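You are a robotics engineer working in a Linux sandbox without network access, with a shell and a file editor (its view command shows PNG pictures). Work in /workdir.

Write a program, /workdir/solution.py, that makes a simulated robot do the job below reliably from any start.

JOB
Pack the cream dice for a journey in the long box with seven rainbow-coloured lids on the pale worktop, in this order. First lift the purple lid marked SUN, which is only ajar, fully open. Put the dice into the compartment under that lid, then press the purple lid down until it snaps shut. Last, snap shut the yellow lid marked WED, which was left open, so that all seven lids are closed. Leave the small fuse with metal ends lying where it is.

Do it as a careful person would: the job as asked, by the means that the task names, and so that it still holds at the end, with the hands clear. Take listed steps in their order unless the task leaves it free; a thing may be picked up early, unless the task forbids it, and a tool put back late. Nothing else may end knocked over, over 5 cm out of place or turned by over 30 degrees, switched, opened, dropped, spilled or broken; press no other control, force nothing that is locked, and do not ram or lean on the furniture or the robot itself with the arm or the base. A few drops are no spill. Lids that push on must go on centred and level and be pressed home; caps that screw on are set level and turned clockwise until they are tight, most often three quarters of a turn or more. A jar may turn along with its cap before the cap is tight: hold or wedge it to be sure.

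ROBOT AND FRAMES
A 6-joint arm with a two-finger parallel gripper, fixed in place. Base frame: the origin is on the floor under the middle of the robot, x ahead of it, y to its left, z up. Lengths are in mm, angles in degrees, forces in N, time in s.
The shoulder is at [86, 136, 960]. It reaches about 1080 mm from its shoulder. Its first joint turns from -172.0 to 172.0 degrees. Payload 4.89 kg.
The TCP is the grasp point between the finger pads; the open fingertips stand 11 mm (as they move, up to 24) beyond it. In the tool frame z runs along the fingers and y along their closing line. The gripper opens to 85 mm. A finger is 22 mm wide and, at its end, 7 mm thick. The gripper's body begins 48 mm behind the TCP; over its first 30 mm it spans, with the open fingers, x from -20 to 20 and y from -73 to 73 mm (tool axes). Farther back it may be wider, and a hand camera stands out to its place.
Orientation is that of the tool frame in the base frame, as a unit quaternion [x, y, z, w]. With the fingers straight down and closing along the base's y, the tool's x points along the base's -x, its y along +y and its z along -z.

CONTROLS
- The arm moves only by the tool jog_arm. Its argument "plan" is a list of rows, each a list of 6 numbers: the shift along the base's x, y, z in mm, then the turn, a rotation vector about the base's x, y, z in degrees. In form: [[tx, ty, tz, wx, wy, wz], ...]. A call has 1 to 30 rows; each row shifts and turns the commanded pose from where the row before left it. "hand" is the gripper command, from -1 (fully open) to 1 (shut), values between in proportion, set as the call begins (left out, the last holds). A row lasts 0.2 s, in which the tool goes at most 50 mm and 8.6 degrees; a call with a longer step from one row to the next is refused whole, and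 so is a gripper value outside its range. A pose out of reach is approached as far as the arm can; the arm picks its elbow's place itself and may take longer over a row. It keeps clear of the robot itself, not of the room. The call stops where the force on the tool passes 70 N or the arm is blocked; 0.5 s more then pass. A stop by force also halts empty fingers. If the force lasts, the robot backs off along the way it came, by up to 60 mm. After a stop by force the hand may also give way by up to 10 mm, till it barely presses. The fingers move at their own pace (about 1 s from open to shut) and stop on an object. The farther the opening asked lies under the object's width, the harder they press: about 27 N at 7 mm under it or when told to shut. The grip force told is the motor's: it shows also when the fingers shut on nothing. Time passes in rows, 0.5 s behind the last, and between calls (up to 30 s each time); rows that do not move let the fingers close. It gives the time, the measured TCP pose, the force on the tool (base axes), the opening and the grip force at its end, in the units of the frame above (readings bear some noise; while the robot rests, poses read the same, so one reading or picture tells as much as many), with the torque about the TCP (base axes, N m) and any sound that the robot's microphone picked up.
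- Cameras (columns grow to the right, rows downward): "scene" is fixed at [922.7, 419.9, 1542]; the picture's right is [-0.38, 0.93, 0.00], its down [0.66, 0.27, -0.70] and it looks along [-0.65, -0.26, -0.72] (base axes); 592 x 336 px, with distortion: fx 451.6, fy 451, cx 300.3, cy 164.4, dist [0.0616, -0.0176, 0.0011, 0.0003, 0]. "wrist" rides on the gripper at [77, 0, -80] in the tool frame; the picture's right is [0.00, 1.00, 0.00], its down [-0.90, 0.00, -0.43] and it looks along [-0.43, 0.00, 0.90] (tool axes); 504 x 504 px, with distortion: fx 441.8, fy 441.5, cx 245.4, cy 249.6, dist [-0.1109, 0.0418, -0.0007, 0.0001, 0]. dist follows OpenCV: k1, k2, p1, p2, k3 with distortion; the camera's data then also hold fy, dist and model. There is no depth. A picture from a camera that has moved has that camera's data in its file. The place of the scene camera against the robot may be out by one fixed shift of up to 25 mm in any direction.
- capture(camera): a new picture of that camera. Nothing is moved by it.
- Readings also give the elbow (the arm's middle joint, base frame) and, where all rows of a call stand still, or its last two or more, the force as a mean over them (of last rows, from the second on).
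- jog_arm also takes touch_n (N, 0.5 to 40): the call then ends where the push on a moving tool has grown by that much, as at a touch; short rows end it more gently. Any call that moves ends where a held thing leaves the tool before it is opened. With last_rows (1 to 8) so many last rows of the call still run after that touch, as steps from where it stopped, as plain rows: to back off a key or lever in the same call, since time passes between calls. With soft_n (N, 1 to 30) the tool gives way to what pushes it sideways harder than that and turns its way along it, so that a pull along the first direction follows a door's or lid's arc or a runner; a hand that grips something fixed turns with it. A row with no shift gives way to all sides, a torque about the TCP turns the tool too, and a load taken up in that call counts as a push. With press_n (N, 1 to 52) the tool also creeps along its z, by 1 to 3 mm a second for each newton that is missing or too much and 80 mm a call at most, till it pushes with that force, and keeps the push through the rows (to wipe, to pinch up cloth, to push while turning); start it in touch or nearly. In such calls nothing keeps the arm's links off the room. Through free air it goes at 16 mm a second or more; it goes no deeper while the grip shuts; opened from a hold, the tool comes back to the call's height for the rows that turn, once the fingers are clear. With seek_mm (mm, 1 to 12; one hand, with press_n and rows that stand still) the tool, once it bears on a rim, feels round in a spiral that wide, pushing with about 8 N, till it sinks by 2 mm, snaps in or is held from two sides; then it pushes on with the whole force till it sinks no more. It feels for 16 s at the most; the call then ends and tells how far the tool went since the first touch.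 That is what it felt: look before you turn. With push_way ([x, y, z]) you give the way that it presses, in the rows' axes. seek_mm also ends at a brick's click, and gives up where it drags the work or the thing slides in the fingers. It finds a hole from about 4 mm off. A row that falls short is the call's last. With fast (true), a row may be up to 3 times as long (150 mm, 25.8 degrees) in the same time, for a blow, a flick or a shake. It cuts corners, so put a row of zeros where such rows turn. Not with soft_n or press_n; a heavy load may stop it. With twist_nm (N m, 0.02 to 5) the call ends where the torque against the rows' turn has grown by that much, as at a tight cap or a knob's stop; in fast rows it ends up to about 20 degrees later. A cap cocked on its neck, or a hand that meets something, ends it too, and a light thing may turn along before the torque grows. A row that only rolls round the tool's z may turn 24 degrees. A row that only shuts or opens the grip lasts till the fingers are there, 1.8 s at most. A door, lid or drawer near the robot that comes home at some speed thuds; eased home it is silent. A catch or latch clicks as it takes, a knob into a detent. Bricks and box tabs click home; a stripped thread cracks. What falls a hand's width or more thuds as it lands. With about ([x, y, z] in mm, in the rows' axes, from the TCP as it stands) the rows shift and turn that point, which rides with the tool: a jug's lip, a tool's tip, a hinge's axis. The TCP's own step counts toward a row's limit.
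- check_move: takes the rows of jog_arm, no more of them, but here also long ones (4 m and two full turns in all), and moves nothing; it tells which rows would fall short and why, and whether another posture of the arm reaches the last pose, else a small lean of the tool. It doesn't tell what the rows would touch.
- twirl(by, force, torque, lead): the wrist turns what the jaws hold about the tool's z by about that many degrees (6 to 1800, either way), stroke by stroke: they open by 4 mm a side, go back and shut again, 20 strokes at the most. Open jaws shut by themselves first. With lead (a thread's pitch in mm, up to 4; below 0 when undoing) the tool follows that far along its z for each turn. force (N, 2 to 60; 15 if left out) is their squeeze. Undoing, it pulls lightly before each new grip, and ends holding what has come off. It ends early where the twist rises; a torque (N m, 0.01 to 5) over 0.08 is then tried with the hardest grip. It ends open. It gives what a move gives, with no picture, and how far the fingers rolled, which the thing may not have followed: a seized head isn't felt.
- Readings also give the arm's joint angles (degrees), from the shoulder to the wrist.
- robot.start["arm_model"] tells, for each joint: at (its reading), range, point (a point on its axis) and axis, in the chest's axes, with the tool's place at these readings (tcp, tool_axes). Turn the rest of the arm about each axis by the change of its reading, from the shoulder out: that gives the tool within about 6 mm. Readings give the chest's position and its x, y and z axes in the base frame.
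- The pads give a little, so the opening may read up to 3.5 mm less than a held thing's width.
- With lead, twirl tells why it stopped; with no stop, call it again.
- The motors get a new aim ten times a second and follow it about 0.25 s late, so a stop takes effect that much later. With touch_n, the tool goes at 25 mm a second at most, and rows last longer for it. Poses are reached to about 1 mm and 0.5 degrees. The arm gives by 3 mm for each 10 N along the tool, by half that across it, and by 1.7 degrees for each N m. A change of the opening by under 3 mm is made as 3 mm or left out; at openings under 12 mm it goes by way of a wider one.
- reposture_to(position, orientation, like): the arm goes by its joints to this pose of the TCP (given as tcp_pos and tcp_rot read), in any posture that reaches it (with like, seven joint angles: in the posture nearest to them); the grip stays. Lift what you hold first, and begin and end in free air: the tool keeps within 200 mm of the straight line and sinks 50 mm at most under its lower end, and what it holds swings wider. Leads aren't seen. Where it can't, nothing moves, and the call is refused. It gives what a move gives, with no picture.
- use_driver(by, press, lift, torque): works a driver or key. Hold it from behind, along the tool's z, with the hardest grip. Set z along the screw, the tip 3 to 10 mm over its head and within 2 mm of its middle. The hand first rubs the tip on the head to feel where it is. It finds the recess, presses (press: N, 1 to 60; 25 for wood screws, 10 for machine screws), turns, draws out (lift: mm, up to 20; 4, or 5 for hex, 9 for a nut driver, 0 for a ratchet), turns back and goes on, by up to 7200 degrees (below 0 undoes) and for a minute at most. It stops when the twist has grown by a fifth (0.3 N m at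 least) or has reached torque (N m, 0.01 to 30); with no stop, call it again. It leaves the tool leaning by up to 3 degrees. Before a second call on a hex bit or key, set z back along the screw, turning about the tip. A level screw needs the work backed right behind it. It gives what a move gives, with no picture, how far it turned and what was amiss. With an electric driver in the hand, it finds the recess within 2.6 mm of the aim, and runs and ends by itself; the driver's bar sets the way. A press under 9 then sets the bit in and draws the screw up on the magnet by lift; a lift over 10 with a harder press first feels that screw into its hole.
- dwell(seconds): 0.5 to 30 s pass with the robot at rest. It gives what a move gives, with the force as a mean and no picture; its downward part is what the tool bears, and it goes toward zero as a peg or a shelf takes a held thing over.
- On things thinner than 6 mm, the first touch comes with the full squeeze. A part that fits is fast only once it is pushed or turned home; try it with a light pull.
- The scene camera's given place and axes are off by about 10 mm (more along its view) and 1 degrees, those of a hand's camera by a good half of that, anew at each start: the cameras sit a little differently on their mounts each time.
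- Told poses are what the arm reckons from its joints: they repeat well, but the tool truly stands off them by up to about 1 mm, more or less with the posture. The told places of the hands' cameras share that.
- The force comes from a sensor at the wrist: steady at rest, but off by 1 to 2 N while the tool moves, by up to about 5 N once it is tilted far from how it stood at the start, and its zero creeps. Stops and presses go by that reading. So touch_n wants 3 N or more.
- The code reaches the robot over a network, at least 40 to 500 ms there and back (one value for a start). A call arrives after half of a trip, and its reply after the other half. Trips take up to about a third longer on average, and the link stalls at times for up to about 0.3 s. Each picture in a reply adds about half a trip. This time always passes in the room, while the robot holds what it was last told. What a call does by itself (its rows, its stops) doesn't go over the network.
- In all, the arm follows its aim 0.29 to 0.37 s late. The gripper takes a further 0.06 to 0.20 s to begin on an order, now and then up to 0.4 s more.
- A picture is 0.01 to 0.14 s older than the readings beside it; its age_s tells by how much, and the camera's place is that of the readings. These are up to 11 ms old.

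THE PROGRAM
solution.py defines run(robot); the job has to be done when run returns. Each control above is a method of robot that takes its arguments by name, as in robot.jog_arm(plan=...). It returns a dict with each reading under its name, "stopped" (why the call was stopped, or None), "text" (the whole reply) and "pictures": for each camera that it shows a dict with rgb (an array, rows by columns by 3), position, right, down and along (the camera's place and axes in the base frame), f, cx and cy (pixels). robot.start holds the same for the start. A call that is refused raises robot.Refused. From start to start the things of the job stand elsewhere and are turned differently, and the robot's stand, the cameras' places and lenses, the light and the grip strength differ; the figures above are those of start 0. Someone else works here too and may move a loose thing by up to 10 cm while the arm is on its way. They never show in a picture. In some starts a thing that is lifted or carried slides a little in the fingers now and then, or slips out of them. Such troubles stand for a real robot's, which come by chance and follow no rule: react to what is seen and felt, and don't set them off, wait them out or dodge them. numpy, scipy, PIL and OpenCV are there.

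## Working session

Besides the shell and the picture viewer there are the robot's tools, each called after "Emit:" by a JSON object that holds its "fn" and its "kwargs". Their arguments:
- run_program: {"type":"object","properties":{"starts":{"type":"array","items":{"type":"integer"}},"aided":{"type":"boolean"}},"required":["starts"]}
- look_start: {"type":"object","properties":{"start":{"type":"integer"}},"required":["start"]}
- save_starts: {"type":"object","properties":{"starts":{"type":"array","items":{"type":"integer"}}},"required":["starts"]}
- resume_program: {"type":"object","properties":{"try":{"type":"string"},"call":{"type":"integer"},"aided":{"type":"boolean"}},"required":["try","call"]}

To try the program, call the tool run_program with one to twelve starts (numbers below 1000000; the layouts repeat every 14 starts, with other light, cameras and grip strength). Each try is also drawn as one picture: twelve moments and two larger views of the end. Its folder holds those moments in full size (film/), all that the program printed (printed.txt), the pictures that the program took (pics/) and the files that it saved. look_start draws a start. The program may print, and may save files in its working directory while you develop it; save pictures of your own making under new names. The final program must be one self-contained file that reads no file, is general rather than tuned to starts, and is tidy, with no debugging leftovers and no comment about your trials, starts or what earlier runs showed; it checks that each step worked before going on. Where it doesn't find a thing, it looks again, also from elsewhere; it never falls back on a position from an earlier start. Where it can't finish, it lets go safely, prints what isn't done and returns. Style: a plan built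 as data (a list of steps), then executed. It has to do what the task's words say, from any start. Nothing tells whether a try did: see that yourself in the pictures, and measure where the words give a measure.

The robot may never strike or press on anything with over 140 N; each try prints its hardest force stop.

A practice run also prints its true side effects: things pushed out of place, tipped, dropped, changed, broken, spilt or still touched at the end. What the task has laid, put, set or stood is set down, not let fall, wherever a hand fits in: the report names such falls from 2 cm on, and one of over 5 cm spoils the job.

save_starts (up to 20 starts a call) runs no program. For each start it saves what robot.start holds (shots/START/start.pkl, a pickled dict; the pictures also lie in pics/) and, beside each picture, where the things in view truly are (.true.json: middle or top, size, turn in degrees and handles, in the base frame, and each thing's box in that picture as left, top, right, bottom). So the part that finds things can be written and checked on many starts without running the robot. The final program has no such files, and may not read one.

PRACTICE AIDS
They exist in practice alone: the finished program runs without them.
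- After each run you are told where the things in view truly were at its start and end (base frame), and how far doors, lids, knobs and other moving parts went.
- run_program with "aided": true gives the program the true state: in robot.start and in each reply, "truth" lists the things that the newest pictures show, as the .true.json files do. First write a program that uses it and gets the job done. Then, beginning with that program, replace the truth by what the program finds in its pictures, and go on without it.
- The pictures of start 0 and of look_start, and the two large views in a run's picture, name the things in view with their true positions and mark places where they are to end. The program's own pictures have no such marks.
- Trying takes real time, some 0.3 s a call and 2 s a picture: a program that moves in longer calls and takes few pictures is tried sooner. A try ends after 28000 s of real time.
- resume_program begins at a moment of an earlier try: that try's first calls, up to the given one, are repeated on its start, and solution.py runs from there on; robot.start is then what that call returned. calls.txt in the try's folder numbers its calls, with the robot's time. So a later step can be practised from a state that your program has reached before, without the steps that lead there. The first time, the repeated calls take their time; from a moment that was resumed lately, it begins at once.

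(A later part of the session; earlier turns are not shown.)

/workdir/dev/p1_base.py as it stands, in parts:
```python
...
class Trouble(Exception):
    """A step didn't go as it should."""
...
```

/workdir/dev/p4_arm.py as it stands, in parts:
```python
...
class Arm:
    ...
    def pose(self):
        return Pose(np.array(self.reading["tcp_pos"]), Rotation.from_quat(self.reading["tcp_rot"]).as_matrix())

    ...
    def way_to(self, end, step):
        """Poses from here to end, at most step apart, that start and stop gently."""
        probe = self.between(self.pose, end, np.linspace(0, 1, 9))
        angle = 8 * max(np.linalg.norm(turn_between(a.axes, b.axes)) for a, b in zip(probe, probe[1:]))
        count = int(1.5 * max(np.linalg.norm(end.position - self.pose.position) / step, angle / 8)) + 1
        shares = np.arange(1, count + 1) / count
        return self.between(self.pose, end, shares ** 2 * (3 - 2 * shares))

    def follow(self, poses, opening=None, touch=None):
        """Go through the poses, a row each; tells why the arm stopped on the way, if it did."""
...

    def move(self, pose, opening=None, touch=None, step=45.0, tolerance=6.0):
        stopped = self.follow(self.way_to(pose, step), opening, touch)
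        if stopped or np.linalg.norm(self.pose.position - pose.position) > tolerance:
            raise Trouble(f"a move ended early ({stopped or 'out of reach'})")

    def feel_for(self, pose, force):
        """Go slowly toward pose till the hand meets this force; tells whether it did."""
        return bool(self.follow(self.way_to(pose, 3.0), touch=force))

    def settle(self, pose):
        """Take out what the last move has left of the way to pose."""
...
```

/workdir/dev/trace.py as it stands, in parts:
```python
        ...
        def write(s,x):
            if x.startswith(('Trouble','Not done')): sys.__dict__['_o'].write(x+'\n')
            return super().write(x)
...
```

View /tmp/packed.png

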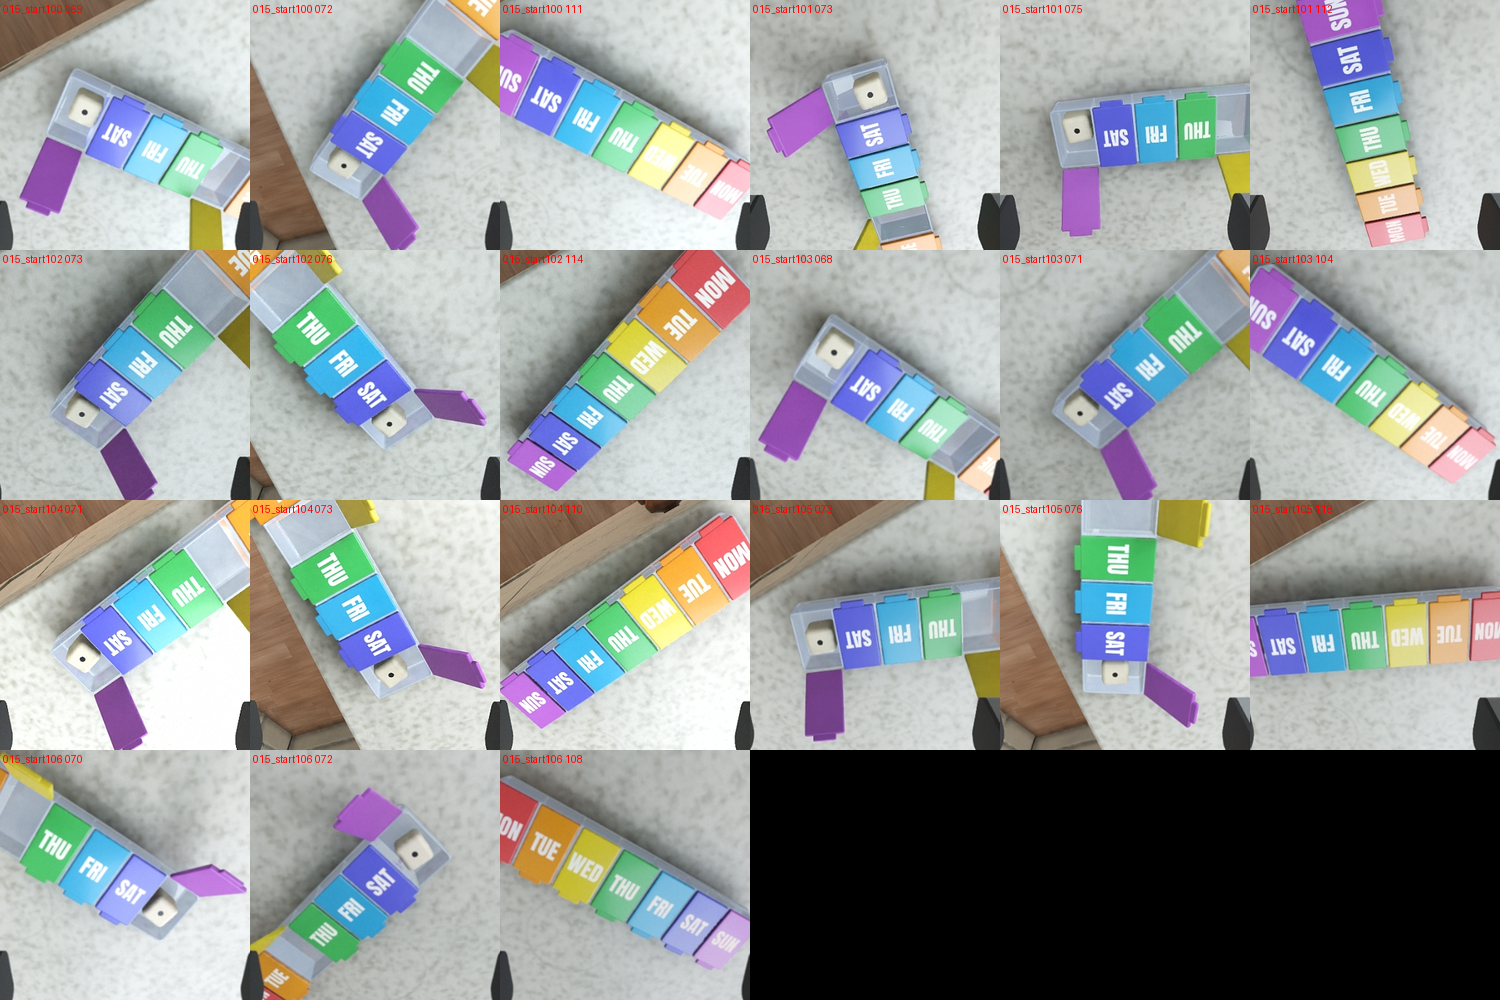

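Emit:
{"fn": "run_program", "kwargs": {"starts": [107,108,109,110,111,112,113]}}

```text
start 107: the program ran to its end; ended at 165 s after 95 calls; force stops 0; side effects: none; picture: runs/016_start107/film.png
truly, at the start (base frame, mm): morning pill box Sunday lid middle [615.0, 581.0, 947.0], turned to 35.0 degrees (shut 0.0, open 125.0); wooden dice middle [515.0, 465.0, 919.0], turned -98.0 degrees; pill box top [614.0, 577.0, 912.0], turned -18.0 degrees; morning pill box Wednesday lid middle [525.0, 638.0, 954.0], turned to 110.0 degrees (shut 0.0, open 125.0); thirteen amp fuse middle [420.0, 580.0, 913.0], turned -90.0 degrees; morning pill box Monday lid middle [466.0, 625.0, 934.0], turned to -0.0 degrees (shut 0.0, open 125.0); morning pill box Tuesday lid middle [490.0, 617.0, 934.0], turned to -0.0 degrees (shut 0.0, open 125.0); morning pill box Thursday lid middle [540.0, 601.0, 934.0], turned to -0.0 degrees (shut 0.0, open 125.0); morning pill box Friday lid middle [565.0, 593.0, 934.0], turned to -0.0 degrees (shut 0.0, open 125.0); morning pill box middle [540.0, 602.0, 921.0], turned -18.0 degrees; morning pill box Saturday lid middle [589.0, 585.0, 934.0], turned to -0.0 degrees (shut 0.0, open 125.0); washing-up sponge middle [270.0, 670.0, 926.0]
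truly, at the end (base frame, mm): morning pill box Sunday lid middle [615.0, 579.0, 934.0], turned to -0.0 degrees (shut 0.0, open 125.0); pill box top [615.0, 580.0, 912.0], turned -18.0 degrees; morning pill box Wednesday lid middle [516.0, 610.0, 934.0], turned to -0.0 degrees (shut 0.0, open 125.0); morning pill box Thursday lid middle [541.0, 602.0, 934.0], turned to -0.0 degrees (shut 0.0, open 125.0); morning pill box Tuesday lid middle [491.0, 618.0, 934.0], turned to -0.0 degrees (shut 0.0, open 125.0); morning pill box Friday lid middle [565.0, 594.0, 934.0], turned to -0.0 degrees (shut 0.0, open 125.0); morning pill box Monday lid middle [466.0, 626.0, 934.0], turned to -0.0 degrees (shut 0.0, open 125.0); morning pill box Saturday lid middle [590.0, 586.0, 934.0], turned to -0.0 degrees (shut 0.0, open 125.0); morning pill box middle [541.0, 603.0, 921.0], turned -18.0 degrees; filter jug funnel middle [420.0, 800.0, 1065.0], turned -90.0 degrees; thirteen amp fuse middle [420.0, 580.0, 913.0], turned -90.0 degrees; filter jug middle [420.0, 772.0, 985.0], turned -90.0 degrees; washing-up sponge middle [270.0, 670.0, 926.0]; washing-up liquid middle [245.0, 780.0, 1022.0], turned -90.0 degrees
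truly, parts that move: morning pill box Sunday lid turns from 0 (shut) to 125 (open) degrees: 35 at the start, -0 to 125 on the way, -0 at the end; morning pill box Wednesday lid turns from 0 (shut) to 125 (open) degrees: 110 at the start, -0 to 110.1 on the way, -0 at the end; morning pill box Monday lid turns from 0 (shut) to 125 (open) degrees: -0 at the start, -0 to -0 on the way, -0 at the end; morning pill box Tuesday lid turns from 0 (shut) to 125 (open) degrees: -0 at the start, -0 to -0 on the way, -0 at the end; morning pill box Thursday lid turns from 0 (shut) to 125 (open) degrees: -0 at the start, -0 to -0 on the way, -0 at the end; morning pill box Friday lid turns from 0 (shut) to 125 (open) degrees: -0 at the start, -0 to -0 on the way, -0 at the end; morning pill box Saturday lid turns from 0 (shut) to 125 (open) degrees: -0 at the start, -0 to -0 on the way, -0 at the end; kitchen drawer unit top drawer slides from 0 (shut) to 500 (open) mm: 0 at the start, 0 to 0 on the way, 0 at the end
Done: find the box and its lids.
Done: lift the SUN lid fully open.
Done: put the dice into the SUN compartment.
Done: snap the SUN lid shut.
Done: snap the WED lid shut.
Done: see that all seven lids are shut.

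start 108: the program ran to its end; ended at 168 s after 88 calls; force stops 0; side effects: none; picture: runs/016_start108/film.png
truly, at the start (base frame, mm): morning pill box Sunday lid middle [736.0, 513.0, 947.0], turned to 35.0 degrees (shut 0.0, open 125.0); wooden dice middle [354.0, 553.0, 919.0], turned -27.0 degrees; pill box top [739.0, 511.0, 912.0], turned 50.0 degrees; morning pill box Wednesday lid middle [650.0, 450.0, 954.0], turned to 110.0 degrees (shut 0.0, open 125.0); washing-up sponge middle [370.0, 670.0, 926.0]
truly, at the end (base frame, mm): morning pill box Sunday lid middle [739.0, 511.0, 934.0], turned to -0.0 degrees (shut 0.0, open 125.0); pill box top [738.0, 511.0, 912.0], turned 50.0 degrees; morning pill box Wednesday lid middle [673.0, 431.0, 934.0], turned to -0.0 degrees (shut 0.0, open 125.0); morning pill box Tuesday lid middle [656.0, 411.0, 934.0], turned to -0.0 degrees (shut 0.0, open 125.0); morning pill box Thursday lid middle [690.0, 451.0, 934.0], turned to -0.0 degrees (shut 0.0, open 125.0); morning pill box Monday lid middle [640.0, 390.0, 934.0], turned to -0.0 degrees (shut 0.0, open 125.0); morning pill box Friday lid middle [706.0, 471.0, 934.0], turned to -0.0 degrees (shut 0.0, open 125.0); morning pill box Saturday lid middle [723.0, 491.0, 934.0], turned to -0.0 degrees (shut 0.0, open 125.0); morning pill box middle [689.0, 451.0, 921.0], turned 50.0 degrees; thirteen amp fuse middle [520.0, 580.0, 913.0], turned -90.0 degrees; filter jug funnel middle [520.0, 800.0, 1065.0], turned -90.0 degrees
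truly, parts that move: morning pill box Sunday lid turns from 0 (shut) to 125 (open) degrees: 35 at the start, -0 to 125 on the way, -0 at the end; morning pill box Wednesday lid turns from 0 (shut) to 125 (open) degrees: 110 at the start, -0 to 110.1 on the way, -0 at the end; morning pill box Monday lid turns from 0 (shut) to 125 (open) degrees: -0 at the start, -0 to -0 on the way, -0 at the end; morning pill box Tuesday lid turns from 0 (shut) to 125 (open) degrees: -0 at the start, -0 to -0 on the way, -0 at the end; morning pill box Thursday lid turns from 0 (shut) to 125 (open) degrees: -0 at the start, -0 to -0 on the way, -0 at the end; morning pill box Friday lid turns from 0 (shut) to 125 (open) degrees: -0 at the start, -0 to -0 on the way, -0 at the end; morning pill box Saturday lid turns from 0 (shut) to 125 (open) degrees: -0 at the start, -0 to -0 on the way, -0 at the end; kitchen drawer unit top drawer slides from 0 (shut) to 500 (open) mm: 0 at the start, 0 to 0 on the way, 0 at the end
Done: find the box and its lids.
Done: lift the SUN lid fully open.
Done: put the dice into the SUN compartment.
Done: snap the SUN lid shut.
Done: snap the WED lid shut.
Done: see that all seven lids are shut.

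start 109: the program ran to its end; ended at 235 s after 130 calls; force stops 0; side effects: none; picture: runs/016_start109/film.png
truly, at the start (base frame, mm): morning pill box Sunday lid middle [804.0, 610.0, 947.0], turned to 35.0 degrees (shut 0.0, open 125.0); wooden dice middle [585.0, 579.0, 919.0], turned 170.0 degrees; pill box top [803.0, 607.0, 912.0], turned -8.0 degrees; morning pill box Wednesday lid middle [704.0, 649.0, 954.0], turned to 110.0 degrees (shut 0.0, open 125.0)
truly, at the end (base frame, mm): morning pill box Sunday lid middle [804.0, 607.0, 934.0], turned to -0.0 degrees (shut 0.0, open 125.0); pill box top [804.0, 608.0, 912.0], turned -7.0 degrees; morning pill box Wednesday lid middle [701.0, 620.0, 934.0], turned to -0.0 degrees (shut 0.0, open 125.0); morning pill box Tuesday lid middle [675.0, 623.0, 934.0], turned to -0.0 degrees (shut 0.0, open 125.0); morning pill box Thursday lid middle [726.0, 617.0, 934.0], turned to -0.0 degrees (shut 0.0, open 125.0); morning pill box Monday lid middle [649.0, 626.0, 934.0], turned to -0.0 degrees (shut 0.0, open 125.0); morning pill box Friday lid middle [752.0, 613.0, 934.0], turned to -0.0 degrees (shut 0.0, open 125.0); morning pill box Saturday lid middle [778.0, 610.0, 934.0], turned to -0.0 degrees (shut 0.0, open 125.0); morning pill box middle [726.0, 618.0, 921.0], turned -7.0 degrees; filter jug funnel middle [470.0, 800.0, 1065.0], turned -90.0 degrees; thirteen amp fuse middle [470.0, 580.0, 913.0], turned -90.0 degrees; kettle lid middle [954.0, 766.0, 1125.0], turned to -0.0 degrees (shut 0.0, open 82.0); filter jug middle [470.0, 772.0, 985.0], turned -90.0 degrees; kettle middle [945.0, 793.0, 1024.0], turned 110.0 degrees; kettle base middle [956.0, 763.0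, 921.0], turned 110.0 degrees; kitchen drawer unit top drawer middle [520.0, 619.0, 772.0], slid to 0.0 (shut 0.0, open 500.0)
truly, parts that move: morning pill box Sunday lid turns from 0 (shut) to 125 (open) degrees: 35 at the start, -0 to 125 on the way, -0 at the end; morning pill box Wednesday lid turns from 0 (shut) to 125 (open) degrees: 110 at the start, -0 to 110.1 on the way, -0 at the end; morning pill box Monday lid turns from 0 (shut) to 125 (open) degrees: -0 at the start, -0 to -0 on the way, -0 at the end; morning pill box Tuesday lid turns from 0 (shut) to 125 (open) degrees: -0 at the start, -0 to -0 on the way, -0 at the end; morning pill box Thursday lid turns from 0 (shut) to 125 (open) degrees: -0 at the start, -0 to -0 on the way, -0 at the end; morning pill box Friday lid turns from 0 (shut) to 125 (open) degrees: -0 at the start, -0 to -0 on the way, -0 at the end; morning pill box Saturday lid turns from 0 (shut) to 125 (open) degrees: -0 at the start, -0 to -0 on the way, -0 at the end; kettle lid turns from 0 (shut) to 82 (open) degrees: -0 at the start, -0 to -0 on the way, -0 at the end
Done: find the box and its lids.
Done: lift the SUN lid fully open.
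Done: put the dice into the SUN compartment.
Trouble: a move ended early (out of reach).
Trouble: a move ended early (out of reach).
Trouble: a move was refused (42 is not a number from 0.5 to 40).
Done: snap the SUN lid shut.
Trouble: a move ended early (out of reach).
Trouble: a move ended early (out of reach).
Trouble: a move was refused (42 is not a number from 0.5 to 40).
Done: snap the WED lid shut.
Done: see that all seven lids are shut.

start 110: the program ran to its end; ended at 173 s after 98 calls; force stops 0; side effects: none; picture: runs/016_start110/film.png
truly, at the start (base frame, mm): morning pill box Sunday lid middle [742.0, 552.0, 947.0], turned to 35.0 degrees (shut 0.0, open 125.0); wooden dice middle [387.0, 328.0, 919.0], turned -53.0 degrees; pill box top [746.0, 551.0, 912.0], turned 65.0 degrees; morning pill box Wednesday lid middle [676.0, 469.0, 954.0], turned to 110.0 degrees (shut 0.0, open 125.0); kitchen sink tap spout middle [56.0, 847.0, 1182.0], turned to 0.0 degrees (shut 0.0, open 60.0); washing-up liquid middle [345.0, 730.0, 1022.0], turned -90.0 degrees; washing-up sponge middle [370.0, 620.0, 926.0]
truly, at the end (base frame, mm): morning pill box Sunday lid middle [745.0, 551.0, 934.0], turned to -0.0 degrees (shut 0.0, open 125.0); wooden dice middle [743.0, 551.0, 923.0], turned -15.0 degrees; pill box top [744.0, 552.0, 912.0], turned 66.0 degrees; morning pill box Wednesday lid middle [702.0, 457.0, 934.0], turned to -0.0 degrees (shut 0.0, open 125.0); morning pill box Thursday lid middle [713.0, 480.0, 934.0], turned to -0.0 degrees (shut 0.0, open 125.0); morning pill box Tuesday lid middle [692.0, 433.0, 934.0], turned to -0.0 degrees (shut 0.0, open 125.0); morning pill box Friday lid middle [724.0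, 504.0, 934.0], turned to -0.0 degrees (shut 0.0, open 125.0); morning pill box Monday lid middle [681.0, 409.0, 934.0], turned to -0.0 degrees (shut 0.0, open 125.0); morning pill box Saturday lid middle [734.0, 528.0, 934.0], turned to -0.0 degrees (shut 0.0, open 125.0); morning pill box middle [712.0, 481.0, 921.0], turned 66.0 degrees; thirteen amp fuse middle [520.0, 530.0, 913.0], turned -90.0 degrees; filter jug funnel middle [520.0, 750.0, 1065.0], turned -90.0 degrees; filter jug middle [520.0, 722.0, 985.0], turned -90.0 degrees; washing-up sponge middle [370.0, 620.0, 926.0]
truly, parts that move: morning pill box Sunday lid turns from 0 (shut) to 125 (open) degrees: 35 at the start, -0 to 125 on the way, -0 at the end; morning pill box Wednesday lid turns from 0 (shut) to 125 (open) degrees: 110 at the start, -0 to 110.1 on the way, -0 at the end; kitchen sink tap spout turns from 0 (shut) to 60 (open) degrees: 0 at the start, 0 to 0 on the way, 0 at the end; morning pill box Monday lid turns from 0 (shut) to 125 (open) degrees: -0 at the start, -0 to -0 on the way, -0 at the end; morning pill box Tuesday lid turns from 0 (shut) to 125 (open) degrees: -0 at the start, -0 to -0 on the way, -0 at the end; morning pill box Thursday lid turns from 0 (shut) to 125 (open) degrees: -0 at the start, -0 to -0 on the way, -0 at the end; morning pill box Friday lid turns from 0 (shut) to 125 (open) degrees: -0 at the start, -0 to -0 on the way, -0 at the end; morning pill box Saturday lid turns from 0 (shut) to 125 (open) degrees: -0 at the start, -0 to -0 on the way, -0 at the end
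Done: find the box and its lids.
Done: lift the SUN lid fully open.
Done: put the dice into the SUN compartment.
Done: snap the SUN lid shut.
Done: snap the WED lid shut.
Done: see that all seven lids are shut.

start 111: the program ran to its end; ended at 151 s after 95 calls; force stops 0; side effects: none; picture: runs/016_start111/film.png
truly, at the start (base frame, mm): morning pill box Sunday lid middle [798.0, 384.0, 947.0], turned to 35.0 degrees (shut 0.0, open 125.0); wooden dice middle [659.0, 511.0, 919.0], turned 35.0 degrees; pill box top [797.0, 381.0, 912.0], turned -23.0 degrees; morning pill box Wednesday lid middle [712.0, 448.0, 954.0], turned to 110.0 degrees (shut 0.0, open 125.0); washing-up liquid middle [345.0, 730.0, 1022.0], turned -90.0 degrees; washing-up sponge middle [370.0, 620.0, 926.0]; thirteen amp fuse middle [520.0, 530.0, 913.0], turned -90.0 degrees; filter jug funnel middle [520.0, 750.0, 1065.0], turned -90.0 degrees; kitchen sink tap spout middle [57.0, 847.0, 1182.0], turned to 0.0 degrees (shut 0.0, open 60.0); filter jug middle [520.0, 722.0, 985.0], turned -90.0 degrees; box of fruit tea middle [360.0, 850.0, 970.0], turned -85.0 degrees
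truly, at the end (base frame, mm): morning pill box Sunday lid middle [798.0, 381.0, 934.0], turned to -0.0 degrees (shut 0.0, open 125.0); pill box top [798.0, 382.0, 912.0], turned -22.0 degrees; morning pill box Wednesday lid middle [701.0, 420.0, 934.0], turned to -0.0 degrees (shut 0.0, open 125.0); morning pill box Thursday lid middle [725.0, 411.0, 934.0], turned to -0.0 degrees (shut 0.0, open 125.0); morning pill box Tuesday lid middle [677.0, 430.0, 934.0], turned to -0.0 degrees (shut 0.0, open 125.0); morning pill box Friday lid middle [749.0, 401.0, 934.0], turned to -0.0 degrees (shut 0.0, open 125.0); morning pill box Monday lid middle [653.0, 440.0, 934.0], turned to -0.0 degrees (shut 0.0, open 125.0); morning pill box Saturday lid middle [774.0, 391.0, 934.0], turned to -0.0 degrees (shut 0.0, open 125.0); morning pill box middle [726.0, 412.0, 921.0], turned -22.0 degrees; thirteen amp fuse middle [520.0, 530.0, 913.0], turned -90.0 degrees; filter jug funnel middle [520.0, 750.0, 1065.0], turned -90.0 degrees; filter jug middle [520.0, 722.0, 985.0], turned -90.0 degrees; kettle lid middle [1005.0, 716.0, 1125.0], turned to -0.0 degrees (shut 0.0, open 82.0)
truly, parts that move: morning pill box Sunday lid turns from 0 (shut) to 125 (open) degrees: 35 at the start, -0 to 125 on the way, -0 at the end; morning pill box Wednesday lid turns from 0 (shut) to 125 (open) degrees: 110 at the start, -0 to 110.1 on the way, -0 at the end; kitchen sink tap spout turns from 0 (shut) to 60 (open) degrees: 0 at the start, 0 to 0 on the way, 0 at the end; morning pill box Monday lid turns from 0 (shut) to 125 (open) degrees: -0 at the start, -0 to -0 on the way, -0 at the end; morning pill box Tuesday lid turns from 0 (shut) to 125 (open) degrees: -0 at the start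, -0 to -0 on the way, -0 at the end; morning pill box Thursday lid turns from 0 (shut) to 125 (open) degrees: -0 at the start, -0 to -0 on the way, -0 at the end; morning pill box Friday lid turns from 0 (shut) to 125 (open) degrees: -0 at the start, -0 to -0 on the way, -0 at the end; morning pill box Saturday lid turns from 0 (shut) to 125 (open) degrees: -0 at the start, -0 to -0 on the way, -0 at the end
Done: find the box and its lids.
Done: lift the SUN lid fully open.
Done: put the dice into the SUN compartment.
Done: snap the SUN lid shut.
Done: snap the WED lid shut.
Done: see that all seven lids are shut.

start 112: the program ran to its end; ended at 179 s after 98 calls; force stops 0; side effects: none; picture: runs/016_start112/film.png
truly, at the start (base frame, mm): morning pill box Sunday lid middle [562.0, 406.0, 947.0], turned to 35.0 degrees (shut 0.0, open 125.0); wooden dice middle [371.0, 277.0, 919.0], turned -56.0 degrees; pill box top [565.0, 404.0, 912.0], turned 51.0 degrees; morning pill box Wednesday lid middle [477.0, 341.0, 954.0], turned to 110.0 degrees (shut 0.0, open 125.0); morning pill box Tuesday lid middle [484.0, 302.0, 934.0], turned to -0.0 degrees (shut 0.0, open 125.0); morning pill box Monday lid middle [468.0, 281.0, 934.0], turned to -0.0 degrees (shut 0.0, open 125.0); morning pill box Thursday lid middle [517.0, 342.0, 934.0], turned to -0.0 degrees (shut 0.0, open 125.0); morning pill box Friday lid middle [533.0, 363.0, 934.0], turned to -0.0 degrees (shut 0.0, open 125.0); morning pill box middle [516.0, 343.0, 921.0], turned 51.0 degrees; morning pill box Saturday lid middle [549.0, 383.0, 934.0], turned to -0.0 degrees (shut 0.0, open 125.0); thirteen amp fuse middle [420.0, 480.0, 913.0], turned -90.0 degrees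; washing-up sponge middle [270.0, 570.0, 926.0]; filter jug funnel middle [420.0, 700.0, 1065.0], turned -90.0 degrees; filter jug middle [420.0, 672.0, 985.0], turned -90.0 degrees; washing-up liquid middle [245.0, 680.0, 1022.0], turned -90.0 degrees; kitchen drawer unit top drawer middle [470.0, 519.0, 772.0], slid to 0.0 (shut 0.0, open 500.0)
truly, at the end (base frame, mm): morning pill box Sunday lid middle [564.0, 404.0, 934.0], turned to -0.0 degrees (shut 0.0, open 125.0); pill box top [564.0, 405.0, 912.0], turned 52.0 degrees; morning pill box Wednesday lid middle [500.0, 323.0, 934.0], turned to -0.0 degrees (shut 0.0, open 125.0); morning pill box Thursday lid middle [516.0, 343.0, 934.0], turned to -0.0 degrees (shut 0.0, open 125.0); morning pill box Tuesday lid middle [484.0, 302.0, 934.0], turned to -0.0 degrees (shut 0.0, open 125.0); morning pill box Friday lid middle [532.0, 364.0, 934.0], turned to -0.0 degrees (shut 0.0, open 125.0); morning pill box Monday lid middle [468.0, 282.0, 934.0], turned to -0.0 degrees (shut 0.0, open 125.0); morning pill box Saturday lid middle [548.0, 384.0, 934.0], turned to -0.0 degrees (shut 0.0, open 125.0); morning pill box middle [516.0, 344.0, 921.0], turned 52.0 degrees; thirteen amp fuse middle [420.0, 480.0, 913.0], turned -90.0 degrees; filter jug funnel middle [420.0, 700.0, 1065.0], turned -90.0 degrees; washing-up sponge middle [270.0, 570.0, 926.0]; filter jug middle [420.0, 672.0, 985.0], turned -90.0 degrees; kitchen drawer unit top drawer middle [470.0, 519.0, 772.0], slid to 0.0 (shut 0.0, open 500.0)
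truly, parts that move: morning pill box Sunday lid turns from 0 (shut) to 125 (open) degrees: 35 at the start, -0 to 125 on the way, -0 at the end; morning pill box Wednesday lid turns from 0 (shut) to 125 (open) degrees: 110 at the start, -0 to 110.1 on the way, -0 at the end; morning pill box Tuesday lid turns from 0 (shut) to 125 (open) degrees: -0 at the start, -0 to -0 on the way, -0 at the end; morning pill box Monday lid turns from 0 (shut) to 125 (open) degrees: -0 at the start, -0 to -0 on the way, -0 at the end; morning pill box Thursday lid turns from 0 (shut) to 125 (open) degrees: -0 at the start, -0 to -0 on the way, -0 at the end; morning pill box Friday lid turns from 0 (shut) to 125 (open) degrees: -0 at the start, -0 to -0 on the way, -0 at the end; morning pill box Saturday lid turns from 0 (shut) to 125 (open) degrees: -0 at the start, -0 to -0 on the way, -0 at the end; kitchen drawer unit top drawer slides from 0 (shut) to 500 (open) mm: 0 at the start, 0 to 0 on the way, 0 at the end
Done: find the box and its lids.
Done: lift the SUN lid fully open.
Done: put the dice into the SUN compartment.
Done: snap the SUN lid shut.
Done: snap the WED lid shut.
Done: see that all seven lids are shut.

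start 113: the program ran to its end; ended at 158 s after 96 calls; force stops 0; side effects: none; picture: runs/016_start113/film.png
truly, at the start (base frame, mm): morning pill box Sunday lid middle [783.0, 316.0, 947.0], turned to 35.0 degrees (shut 0.0, open 125.0); wooden dice middle [535.0, 452.0, 919.0], turned -161.0 degrees; pill box top [780.0, 315.0, 912.0], turned -68.0 degrees; morning pill box Wednesday lid middle [767.0, 422.0, 954.0], turned to 110.0 degrees (shut 0.0, open 125.0)
truly, at the end (base frame, mm): morning pill box Sunday lid middle [780.0, 315.0, 934.0], turned to -0.0 degrees (shut 0.0, open 125.0); pill box top [781.0, 315.0, 912.0], turned -67.0 degrees; morning pill box Wednesday lid middle [740.0, 410.0, 934.0], turned to -0.0 degrees (shut 0.0, open 125.0); morning pill box Thursday lid middle [750.0, 387.0, 934.0], turned to -0.0 degrees (shut 0.0, open 125.0); morning pill box Friday lid middle [760.0, 363.0, 934.0], turned to -0.0 degrees (shut 0.0, open 125.0); morning pill box Tuesday lid middle [730.0, 434.0, 934.0], turned to -0.0 degrees (shut 0.0, open 125.0); morning pill box Saturday lid middle [770.0, 339.0, 934.0], turned to -0.0 degrees (shut 0.0, open 125.0); morning pill box Monday lid middle [720.0, 458.0, 934.0], turned to -0.0 degrees (shut 0.0, open 125.0); morning pill box middle [751.0, 387.0, 921.0], turned -67.0 degrees; thirteen amp fuse middle [470.0, 480.0, 913.0], turned -90.0 degrees; kettle middle [946.0, 692.0, 1024.0], turned 110.0 degrees; filter jug funnel middle [470.0, 700.0, 1065.0], turned -90.0 degrees; filter jug middle [470.0, 672.0, 985.0], turned -90.0 degrees
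truly, parts that move: morning pill box Sunday lid turns from 0 (shut) to 125 (open) degrees: 35 at the start, -0 to 125 on the way, -0 at the end; morning pill box Wednesday lid turns from 0 (shut) to 125 (open) degrees: 110 at the start, -0 to 110.1 on the way, -0 at the end; morning pill box Tuesday lid turns from 0 (shut) to 125 (open) degrees: -0 at the start, -0 to -0 on the way, -0 at the end; morning pill box Monday lid turns from 0 (shut) to 125 (open) degrees: -0 at the start, -0 to -0 on the way, -0 at the end; morning pill box Thursday lid turns from 0 (shut) to 125 (open) degrees: -0 at the start, -0 to -0 on the way, -0 at the end; morning pill box Friday lid turns from 0 (shut) to 125 (open) degrees: -0 at the start, -0 to -0 on the way, -0 at the end; morning pill box Saturday lid turns from 0 (shut) to 125 (open) degrees: -0 at the start, -0 to -0 on the way, -0 at the end; kitchen drawer unit top drawer slides from 0 (shut) to 500 (open) mm: 0 at the start, 0 to 0 on the way, 0 at the end
Done: find the box and its lids.
Done: lift the SUN lid fully open.
Done: put the dice into the SUN compartment.
Done: snap the SUN lid shut.
Done: snap the WED lid shut.
Done: see that all seven lids are shut.
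```

```bash
cd /workdir; md5sum solution.py; sed -n 56,130p runs/016_start109/calls.txt | tr '\n' ';' | cut -c1-2500; echo; cat dev/trace.py; cat dev/tr.sh; cat dev/build.py; ls runs/016_start109/pics | grep png | tr '\n' ' '
```

```text
8055e3e8e94a94fd3f547e87a48ef539  solution.py
56 93.5 s jog_arm;57 95.4 s jog_arm;58 95.5 s capture;59 99.5 s jog_arm;60 99.6 s capture;61 104.9 s jog_arm;62 105.1 s capture;63 106.2 s jog_arm;64 109.2 s jog_arm;65 109.3 s capture;66 115.7 s jog_arm;67 118.2 s jog_arm;68 120.0 s jog_arm;69 121.9 s jog_arm;70 122.0 s capture;71 123.2 s jog_arm;72 126.2 s jog_arm;73 126.3 s capture;74 127.4 s jog_arm;75 133.8 s jog_arm;76 136.8 s jog_arm;77 138.6 s jog_arm;78 140.2 s jog_arm;79 141.6 s jog_arm;80 141.7 s capture;81 142.9 s jog_arm;82 145.9 s jog_arm;83 146.0 s capture;84 152.4 s jog_arm;85 154.2 s jog_arm;86 156.2 s jog_arm;87 156.3 s capture;88 160.2 s jog_arm;89 160.4 s capture;90 165.6 s jog_arm;91 165.7 s capture;92 166.8 s jog_arm;93 169.8 s jog_arm;94 170.0 s capture;95 175.6 s jog_arm;96 178.0 s jog_arm;97 179.8 s jog_arm;98 181.8 s jog_arm;99 181.9 s capture;100 183.1 s jog_arm;101 186.0 s jog_arm;102 186.2 s capture;103 187.4 s jog_arm;104 188.4 s jog_arm;105 189.5 s jog_arm;106 194.9 s jog_arm;107 198.0 s jog_arm;108 199.8 s jog_arm;109 201.4 s jog_arm;110 202.8 s jog_arm;111 202.9 s capture;112 204.1 s jog_arm;113 207.1 s jog_arm;114 207.2 s capture;115 212.8 s jog_arm;116 214.6 s jog_arm;117 216.0 s jog_arm;118 217.1 s jog_arm;119 217.2 s capture;120 221.4 s jog_arm;121 221.5 s capture;122 225.8 s jog_arm;123 225.9 s capture;124 230.1 s jog_arm;125 230.2 s capture;126 232.8 s jog_arm;127 232.9 s capture;128 234.9 s jog_arm;



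# ==== development trace (not part of the final program)
import time as _time
np.set_printoptions(precision=1, suppress=True, linewidth=170)
_T = {}
def _true_box():
    A, B = [], []
    for k, d in enumerate(['Monday','Tuesday','Wednesday','Thursday','Friday','Saturday','Sunday']):
        t = _T.get(f'morning pill box {d} lid')
        if t:
            u=26*(k-6); th=np.radians(t['now']); c,s=np.cos(th),np.sin(th)
            A+=[(u,21),(u,21-22*c+1*s),(u,21-44*c)]; B+=[t['pivot'][:2],t['centre'][:2],t['handles'][0][:2]]
    if 'pill box' in _T: A.append((0,0));B.append(_T['pill box']['top'][:2])
    if 'morning pill box' in _T: A.append((-78,0));B.append(_T['morning pill box']['centre'][:2])
    if len(A)<4: return None
    a=np.array(A,float)@[1,1j]; b=np.array(B,float)@[1,1j]
    r=np.sum((b-b.mean())*np.conj(a-a.mean())); r/=abs(r); o=b.mean()-r*a.mean()
    return Box(o.real,o.imag,910,np.degrees(np.angle(r)))
_log=[]
def _wrap_all():
    g=globals()
    see=Workplace.see
    def see2(self):
        r=self.robot.capture(camera="wrist"); pic=r["pictures"]["wrist"]
        _T.clear(); _T.update({t['name']:t for t in r.get('truth') or []})
        _log.append(dict(pic=pic,pose=tuple(self.arm.pose),w=self.arm.opening,mount=self.mount,cast=self.cast,box=self.box and self.box.parameters,truth=r.get('truth'),held=self.held))
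        tb=_true_box(); d=_T.get('wooden dice'); p=self.arm.pose
        print(f' pic {len(_log)-1} t={self.arm.reading["t"]}', p.position, 'roll,spare',np.array(self.arm.posture(p)), 'lean',round(np.degrees(np.arccos(min(1,-p.axes[2,2])))),
              'boxerr', tb and self.box and np.r_[tb.to_box(self.box.origin),wrap(self.box.yaw-tb.yaw)], 'dice', d and (d['centre'], tb and tb.to_box(np.array(d['centre'])), None if self.held is None else (np.array(d['centre'])-p.position)@p.axes),
              [(_T.get(f'morning pill box {n} lid') or {}).get('now') for n in('Sunday','Wednesday')])
        return View(pic, self.arm.pose, self.arm.opening, self.mount, self.cast)
    Workplace.see=see2
    fol=Arm.follow
    def fol2(self,poses,opening=None,touch=None):
        r=fol(self,poses,opening,touch); l=self.reading
        extra=[x for x in l['text'].split('\n') if x and not x.startswith(('t:','tcp_','wrist_','gripper_w','grip_f','joint','elbow','chest','mean force'))]
        if r or extra or (touch and touch!=4): print('   move',len(poses),'touch',touch,self.pose.position,'err',self.pose.position-poses[-1].position,'F',l['wrist_force'],'w',l['gripper_width'],extra)
        return r
    Arm.follow=fol2
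    def show(name,f):
        fn=g[name]
        def w(*a,**k):
            r=fn(*a,**k); print('   ',name,f(r,a)); return r
        g[name]=w
    show('calibrate',lambda r,a:(r[0],r[1].parameters,round(r[2],2)))
    show('lid_angle',lambda r,a:(a[2].name,r))
    show('lid_gap',lambda r,a:(a[2].name,r and round(r,2)))
    show('choose_hold',lambda r,a:r)
    show('find_dice',lambda r,a:[(d.position,round(l,2)) for d,l in r[:3]])
    show('find_box',lambda r,a:(r[0] and r[0].parameters,round(r[1],2)))
    fd=g['fit_dice']
    def fd2(*a,**k):
        import sys
        r=fd(*a,**k)
        if sys._getframe(1).f_code.co_name!='find_dice': print('    fit_dice',r[0].position,round(bearing(r[0].axes[:,0])),round(r[1],2))
        return r
    g['fit_dice']=fd2
    fb=g['fit_box']
    def fb2(*a,**k):
        r=fb(*a,**k)
        if r is None: print('    fit_box None')
        return r
    g['fit_box']=fb2
_wrap_all()
_run=run
def run(robot):
    import pickle,contextlib,sys,io
    class Tee(io.StringIO):
        def write(s,x):
            if x.startswith(('Trouble','Not done')): sys.__dict__['_o'].write(x+'\n')
            return super().write(x)
    sys._o=sys.stdout; buf=Tee()
    try:
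        with contextlib.redirect_stdout(buf): _run(robot)
    finally:
        open('trace.txt','w').write(buf.getvalue()); pickle.dump(_log,open('log.pkl','wb'))
#!/bin/bash
sed -e 's/array//g; s/np.float64//g; s/roll,spare//; s/stopped in row \([0-9]*\): the force.*/STOP\1/; s/  */ /g; s/\[ /[/g; s/\.0\([],]\)/\1/g' runs/$1/trace.txt | grep -v 'find_box' | cut -c1-220 | sed -n "${2:-1},${3:-200}p"
import sys
parts=['p1_base','p2_vision','p3_dice','p4_arm','p5_job']+(['trace'] if 'trace' in sys.argv else [])+(['scen'] if 'scen' in sys.argv else [])
s=''
for p in parts:
    s=(s.rstrip('\n')+'\n\n\n' if s else '')+open(f'/workdir/dev/{p}.py').read().lstrip('\n')
if 'scen' in sys.argv: s=s.replace('SCENARIOS',sys.argv[-1])
open('/workdir/solution.py','w').write(s); print(len(s.split('\n')),'lines')
000_scene.png 000_wrist.png 004_wrist.png 008_wrist.png 010_wrist.png 013_wrist.png 015_wrist.png 018_wrist.png 021_wrist.png 024_wrist.png 033_wrist.png 036_wrist.png 040_wrist.png 042_wrist.png 046_wrist.png 049_wrist.png 051_wrist.png 053_scene.png 060_wrist.png 062_wrist.png 072_wrist.png 075_wrist.png 078_wrist.png 081_wrist.png 088_wrist.png 091_wrist.png 100_wrist.png 103_wrist.png 108_wrist.png 110_wrist.png 113_wrist.png 116_wrist.png 122_wrist.png 126_wrist.png 136_wrist.png 139_wrist.png 145_wrist.png 147_wrist.png 150_wrist.png 152_wrist.png 154_wrist.png 
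```

View /workdir/runs/016_start109/film.png

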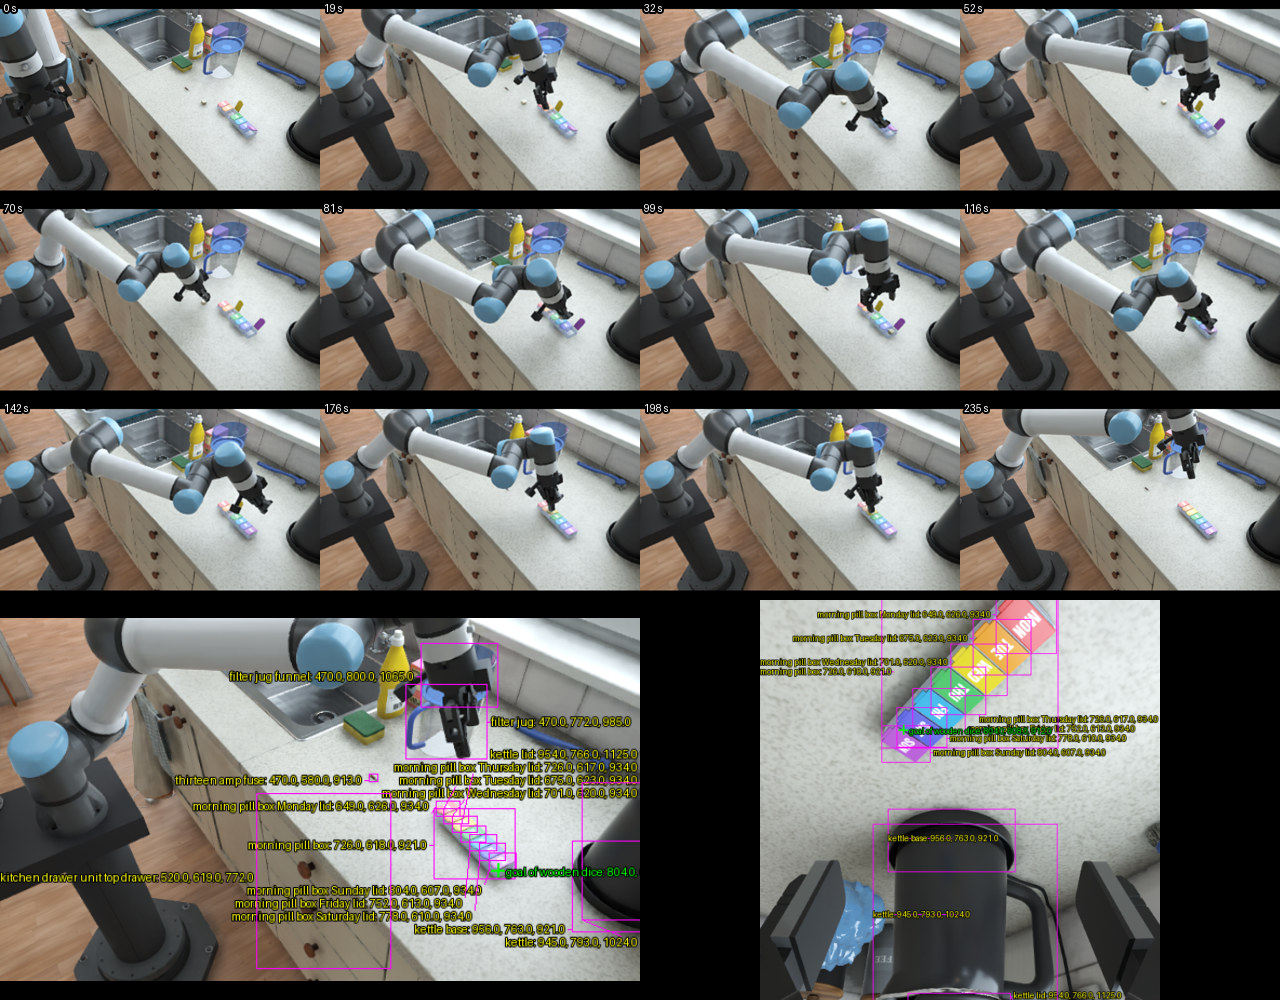

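```bash
cd /workdir; cp solution.py dev/final_v1.py; sed -i 's/if r or extra or (touch and touch!=4):/if r or extra or (touch and touch!=4) or np.linalg.norm(self.pose.position-poses[-1].position)>2:/' dev/trace.py; python3 dev/build.py trace
```

```text
1217 lines
```

Emit:
{"fn": "run_program", "kwargs": {"starts": [109], "aided": true}}

```text
start 109: the program ran to its end; ended at 206 s after 116 calls; force stops 0; side effects: none; picture: runs/017_start109/film.png
truly, at the start (base frame, mm): morning pill box Sunday lid middle [804.0, 610.0, 947.0], turned to 35.0 degrees (shut 0.0, open 125.0); wooden dice middle [585.0, 579.0, 919.0], turned 170.0 degrees; pill box top [803.0, 607.0, 912.0], turned -8.0 degrees; morning pill box Wednesday lid middle [704.0, 649.0, 954.0], turned to 110.0 degrees (shut 0.0, open 125.0)
truly, at the end (base frame, mm): morning pill box Sunday lid middle [803.0, 607.0, 934.0], turned to -0.0 degrees (shut 0.0, open 125.0); pill box top [804.0, 608.0, 912.0], turned -7.0 degrees; morning pill box Wednesday lid middle [700.0, 620.0, 934.0], turned to -0.0 degrees (shut 0.0, open 125.0); morning pill box Tuesday lid middle [674.0, 623.0, 934.0], turned to -0.0 degrees (shut 0.0, open 125.0); morning pill box Monday lid middle [649.0, 626.0, 934.0], turned to -0.0 degrees (shut 0.0, open 125.0); morning pill box Thursday lid middle [726.0, 617.0, 934.0], turned to -0.0 degrees (shut 0.0, open 125.0); morning pill box Friday lid middle [752.0, 614.0, 934.0], turned to -0.0 degrees (shut 0.0, open 125.0); morning pill box Saturday lid middle [778.0, 610.0, 934.0], turned to -0.0 degrees (shut 0.0, open 125.0); morning pill box middle [726.0, 618.0, 921.0], turned -7.0 degrees; filter jug funnel middle [470.0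, 800.0, 1065.0], turned -90.0 degrees; thirteen amp fuse middle [470.0, 580.0, 913.0], turned -90.0 degrees; kettle lid middle [954.0, 766.0, 1125.0], turned to -0.0 degrees (shut 0.0, open 82.0); filter jug middle [470.0, 772.0, 985.0], turned -90.0 degrees; kettle middle [945.0, 793.0, 1024.0], turned 110.0 degrees; kettle base middle [956.0, 763.0, 921.0], turned 110.0 degrees; kitchen drawer unit top drawer middle [520.0, 619.0, 772.0], slid to 0.0 (shut 0.0, open 500.0)
truly, parts that move: morning pill box Sunday lid turns from 0 (shut) to 125 (open) degrees: 35 at the start, -0 to 125 on the way, -0 at the end; morning pill box Wednesday lid turns from 0 (shut) to 125 (open) degrees: 110 at the start, -0 to 110.1 on the way, -0 at the end; morning pill box Monday lid turns from 0 (shut) to 125 (open) degrees: -0 at the start, -0 to -0 on the way, -0 at the end; morning pill box Tuesday lid turns from 0 (shut) to 125 (open) degrees: -0 at the start, -0 to -0 on the way, -0 at the end; morning pill box Thursday lid turns from 0 (shut) to 125 (open) degrees: -0 at the start, -0 to -0 on the way, -0 at the end; morning pill box Friday lid turns from 0 (shut) to 125 (open) degrees: -0 at the start, -0 to -0 on the way, -0 at the end; morning pill box Saturday lid turns from 0 (shut) to 125 (open) degrees: -0 at the start, -0 to -0 on the way, -0 at the end; kettle lid turns from 0 (shut) to 82 (open) degrees: -0 at the start, -0 to -0 on the way, -0 at the end
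Trouble: a move ended early (out of reach).
Trouble: a move ended early (out of reach).
Trouble: a move was refused (42 is not a number from 0.5 to 40).
```

```bash
cd /workdir; grep -n "Done" runs/017_start109/trace.txt; n=$(dev/tr.sh 017_start109 1 400 | grep -n "Done: put" | cut -d: -f1); dev/tr.sh 017_start109 $n 400
```

```text
18:Done: find the box and its lids.
25:Done: lift the SUN lid fully open.
46:Done: put the dice into the SUN compartment.
56:Done: snap the SUN lid shut.
77:Done: snap the WED lid shut.
88:Done: see that all seven lids are shut.
Done: put the dice into the SUN compartment.
 pic 19 t=101.6 [790.6 655.1 1010.4] [-53.1 38.3] lean 34 boxerr [-0.4 0.4 -0.5 0. ] dice ([803, 606, 923], ([-0.4, -2.6, 13. ]), None) [125, 110]
 pic 20 t=105.9 [806.6 675.9 972.8] [-52.8 21.9] lean 34 boxerr [-0.1 0.5 -0.5 0.2] dice ([803, 606, 923], ([-0.4, -2.6, 13. ]), None) [125, 110]
 fit_box None
 move 26 touch 15 [796.6 592.9 968.7] err [0.6 0.9 0.2] F [1.4, 2.3, -0.6] w 0.0 []
 move 8 touch 12 [795.4 592.1 961.1] err [-0.5 1.1 7.9] F [3.5, 3.4, 1.1] w 0.0 ["STOP8
 pic 21 t=121.8 [747.9 589. 1030.8] [-40.5 33.6] lean 16 boxerr [-0.2 0.8 -0.5 0.3] dice ([803, 606, 923], ([-0.5, -2.3, 13. ]), None) [-0, 110.1]
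 pic 22 t=126.1 [741.7 598.7 1030.4] [40.6 31.6] lean 16 boxerr [-0.3 0.4 -0.5 0. ] dice None [-0, 110.1]
 lid_angle ('SUN', 1.0)
 lid_gap ('SUN', 0.37)
Done: snap the SUN lid shut.
 pic 23 t=131.5 [686.1 674.3 1029.3] [-44. 19.] lean 19 boxerr [-0.3 0.3 -0.5 0. ] dice None [-0, 110.1]
 pic 24 t=135.8 [701.7 676.8 987.1] [-45. 20.8] lean 19 boxerr [0.3 0.1 -0.5 0. ] dice None [-0, 110.1]
 move 23 touch 15 [694.1 614.9 967.1] err [0.6 -0.4 -0.2] F [1.7, 1.9, 0.1] w 0.0 []
 move 8 touch 12 [693.8 614.7 959.1] err [0.5 0.4 7.1] F [3.5, 2.7, 11.6] w 0.0 []
 move 5 touch None [693.3 614. 1007.3] err [-0.5 -0.7 -7.2] F [2, 1.2, -1.1] w 0.0 []
Trouble: a move ended early (out of reach).
 pic 25 t=150.9 [686.4 674.5 1029.2] [-44. 17.7] lean 19 boxerr [0.1 0.4 -0.5 -0. ] dice None [-0, -0]
 pic 26 t=155.2 [701.9 676.8 986.4] [-44.5 21.1] lean 19 boxerr [-0. 0.2 -0.5 -0. ] dice None [-0, -0]
 move 23 touch 15 [694.4 616. 967.6] err [0.6 0.8 0.3] F [2, 1.6, 0.1] w 0.0 []
 move 11 touch 24 [693.6 615.6 958.8] err [-0.1 1.4 11.6] F [3.2, 2.9, 19.1] w 0.0 []
 move 5 touch None [692.5 614.7 1002.6] err [-1.1 -0.9 -11.9] F [2.4, 1.7, 0.2] w 0.0 []
Trouble: a move ended early (out of reach).
 pic 27 t=171.9 [687. 673.9 1029.3] [-44.4 17.8] lean 19 boxerr [0.5 0.5 -0.5 -0.1] dice None [-0, -0]
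 pic 28 t=176.2 [700.5 676.9 987.2] [-44.3 22.2] lean 19 boxerr [-0.1 0.2 -0.5 -0. ] dice None [-0, -0]
 move 23 touch 15 [693.6 615. 967.6] err [0.1 0.1 0.3] F [2, 1.3, 0.4] w 0.0 []
Trouble: a move was refused (42 is not a number from 0.5 to 40).
 pic 29 t=188.3 [710.9 601.3 1031.1] [-40.5 25.7] lean 10 boxerr [0.2 0.2 -0.5 -0.1] dice ([803, 605, 923], ([-0.2, -3.2, 13. ]), None) [-0, -0]
 pic 30 t=192.6 [704.5 608.3 1029.7] [40.3 25.6] lean 10 boxerr [-0.3 0.2 -0.5 -0. ] dice None [-0, -0]
 lid_angle ('WED', 0.0)
 lid_gap ('WED', 0.11)
Done: snap the WED lid shut.
 pic 31 t=196.8 [710.4 601. 1029.8] [-40.2 27.2] lean 10 boxerr [-0.4 0.1 -0.5 -0. ] dice ([803, 605, 923], ([-0.2, -3.2, 13. ]), None) [-0, -0]
 pic 32 t=200.9 [704. 609.2 1029.7] [40.1 27.6] lean 10 boxerr [-0.3 0.4 -0.5 -0.1] dice None [-0, -0]
 pic 33 t=203.6 [683.5 588.9 1031.2] [-0.1 103.3] lean 22 boxerr [-0.2 0.2 -0.5 -0. ] dice None [-0, -0]
 lid_gap ('MON', 0.2)
 lid_gap ('TUE', 0.14)
 lid_gap ('WED', 0.15)
 lid_gap ('THU', 0.21)
 lid_gap ('FRI', 0.52)
 lid_gap ('SAT', 0.7)
 lid_gap ('SUN', 0.39)
Done: see that all seven lids are shut.
```

```bash
cd /workdir; python3 - <<'EOF'
import re
def sub(path, old, new):
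    s = open(path).read()
    assert s.count(old) == 1, (path, old, s.count(old))
    open(path, "w").write(s.replace(old, new))

sub("dev/p4_arm.py", '''    def move(self, pose, opening=None, touch=None, step=45.0, tolerance=6.0):
        stopped = self.follow(self.way_to(pose, step), opening, touch)
        if stopped or np.linalg.norm(self.pose.position - pose.position) > tolerance:
            raise Trouble(f"a move ended early ({stopped or 'out of reach'})")
''', '''    def move(self, pose, opening=None, touch=None, step=45.0, tolerance=6.0):
        """Go straight to pose. A move that begins under load falls short by the arm's give, and takes a second go."""
        for _ in range(2):
            stopped = self.follow(self.way_to(pose, step), opening, touch)
            if stopped:
                raise Trouble(f"a move ended early ({stopped})")
            if np.linalg.norm(self.pose.position - pose.position) <= tolerance:
                return
        raise Trouble("a move fell short")
''')
EOF
grep -n "over_things = \|force = (12\|0.4 \* force\|def carry_out" -A0 dev/p*.py; grep -n "LIGHT_TOUCH = " dev/p1_base.py; cat dev/scen.py
```

```text
dev/p5_job.py:195:        over_things = np.max([sample(things, view.project(points), mode="constant") for view, things in self.clutter], 0)
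--
dev/p5_job.py:287:    force = (12, 24, 42)[min(place.presses.get(lid, 0), 2)]
--
dev/p5_job.py:290:    place.arm.feel_for(shifted(home, -(4 + 0.4 * force) * Z), force)
--
dev/p5_job.py:490:def carry_out(step, place):
45:LIGHT_TOUCH = 4.0       # the force (N) at which a careful move ends

# ==== development scenarios (not part of the final program): the belief about the box is spoilt once before each step
_done=set()
def _spoil(place,key,d):
    if key not in _done:
        _done.add(key); b=place.box; m=b.to_base((-78,0,0))+(d[0],d[1],0); y=b.yaw+d[2]
        place.box=Box(*(m+turn(Z*y)@X*78),y); print('SCENARIO',key,d)
_SC=SCENARIOS
_sw=swing_lid
def swing_lid(place,lid,end,side,best_lean):
    _spoil(place,(lid.name,side),_SC[len(_done)%len(_SC)]); return _sw(place,lid,end,side,best_lean)
_pk=pick_dice
def pick_dice(place):
    _pk(place); _spoil(place,'pick',_SC[len(_done)%len(_SC)])
```

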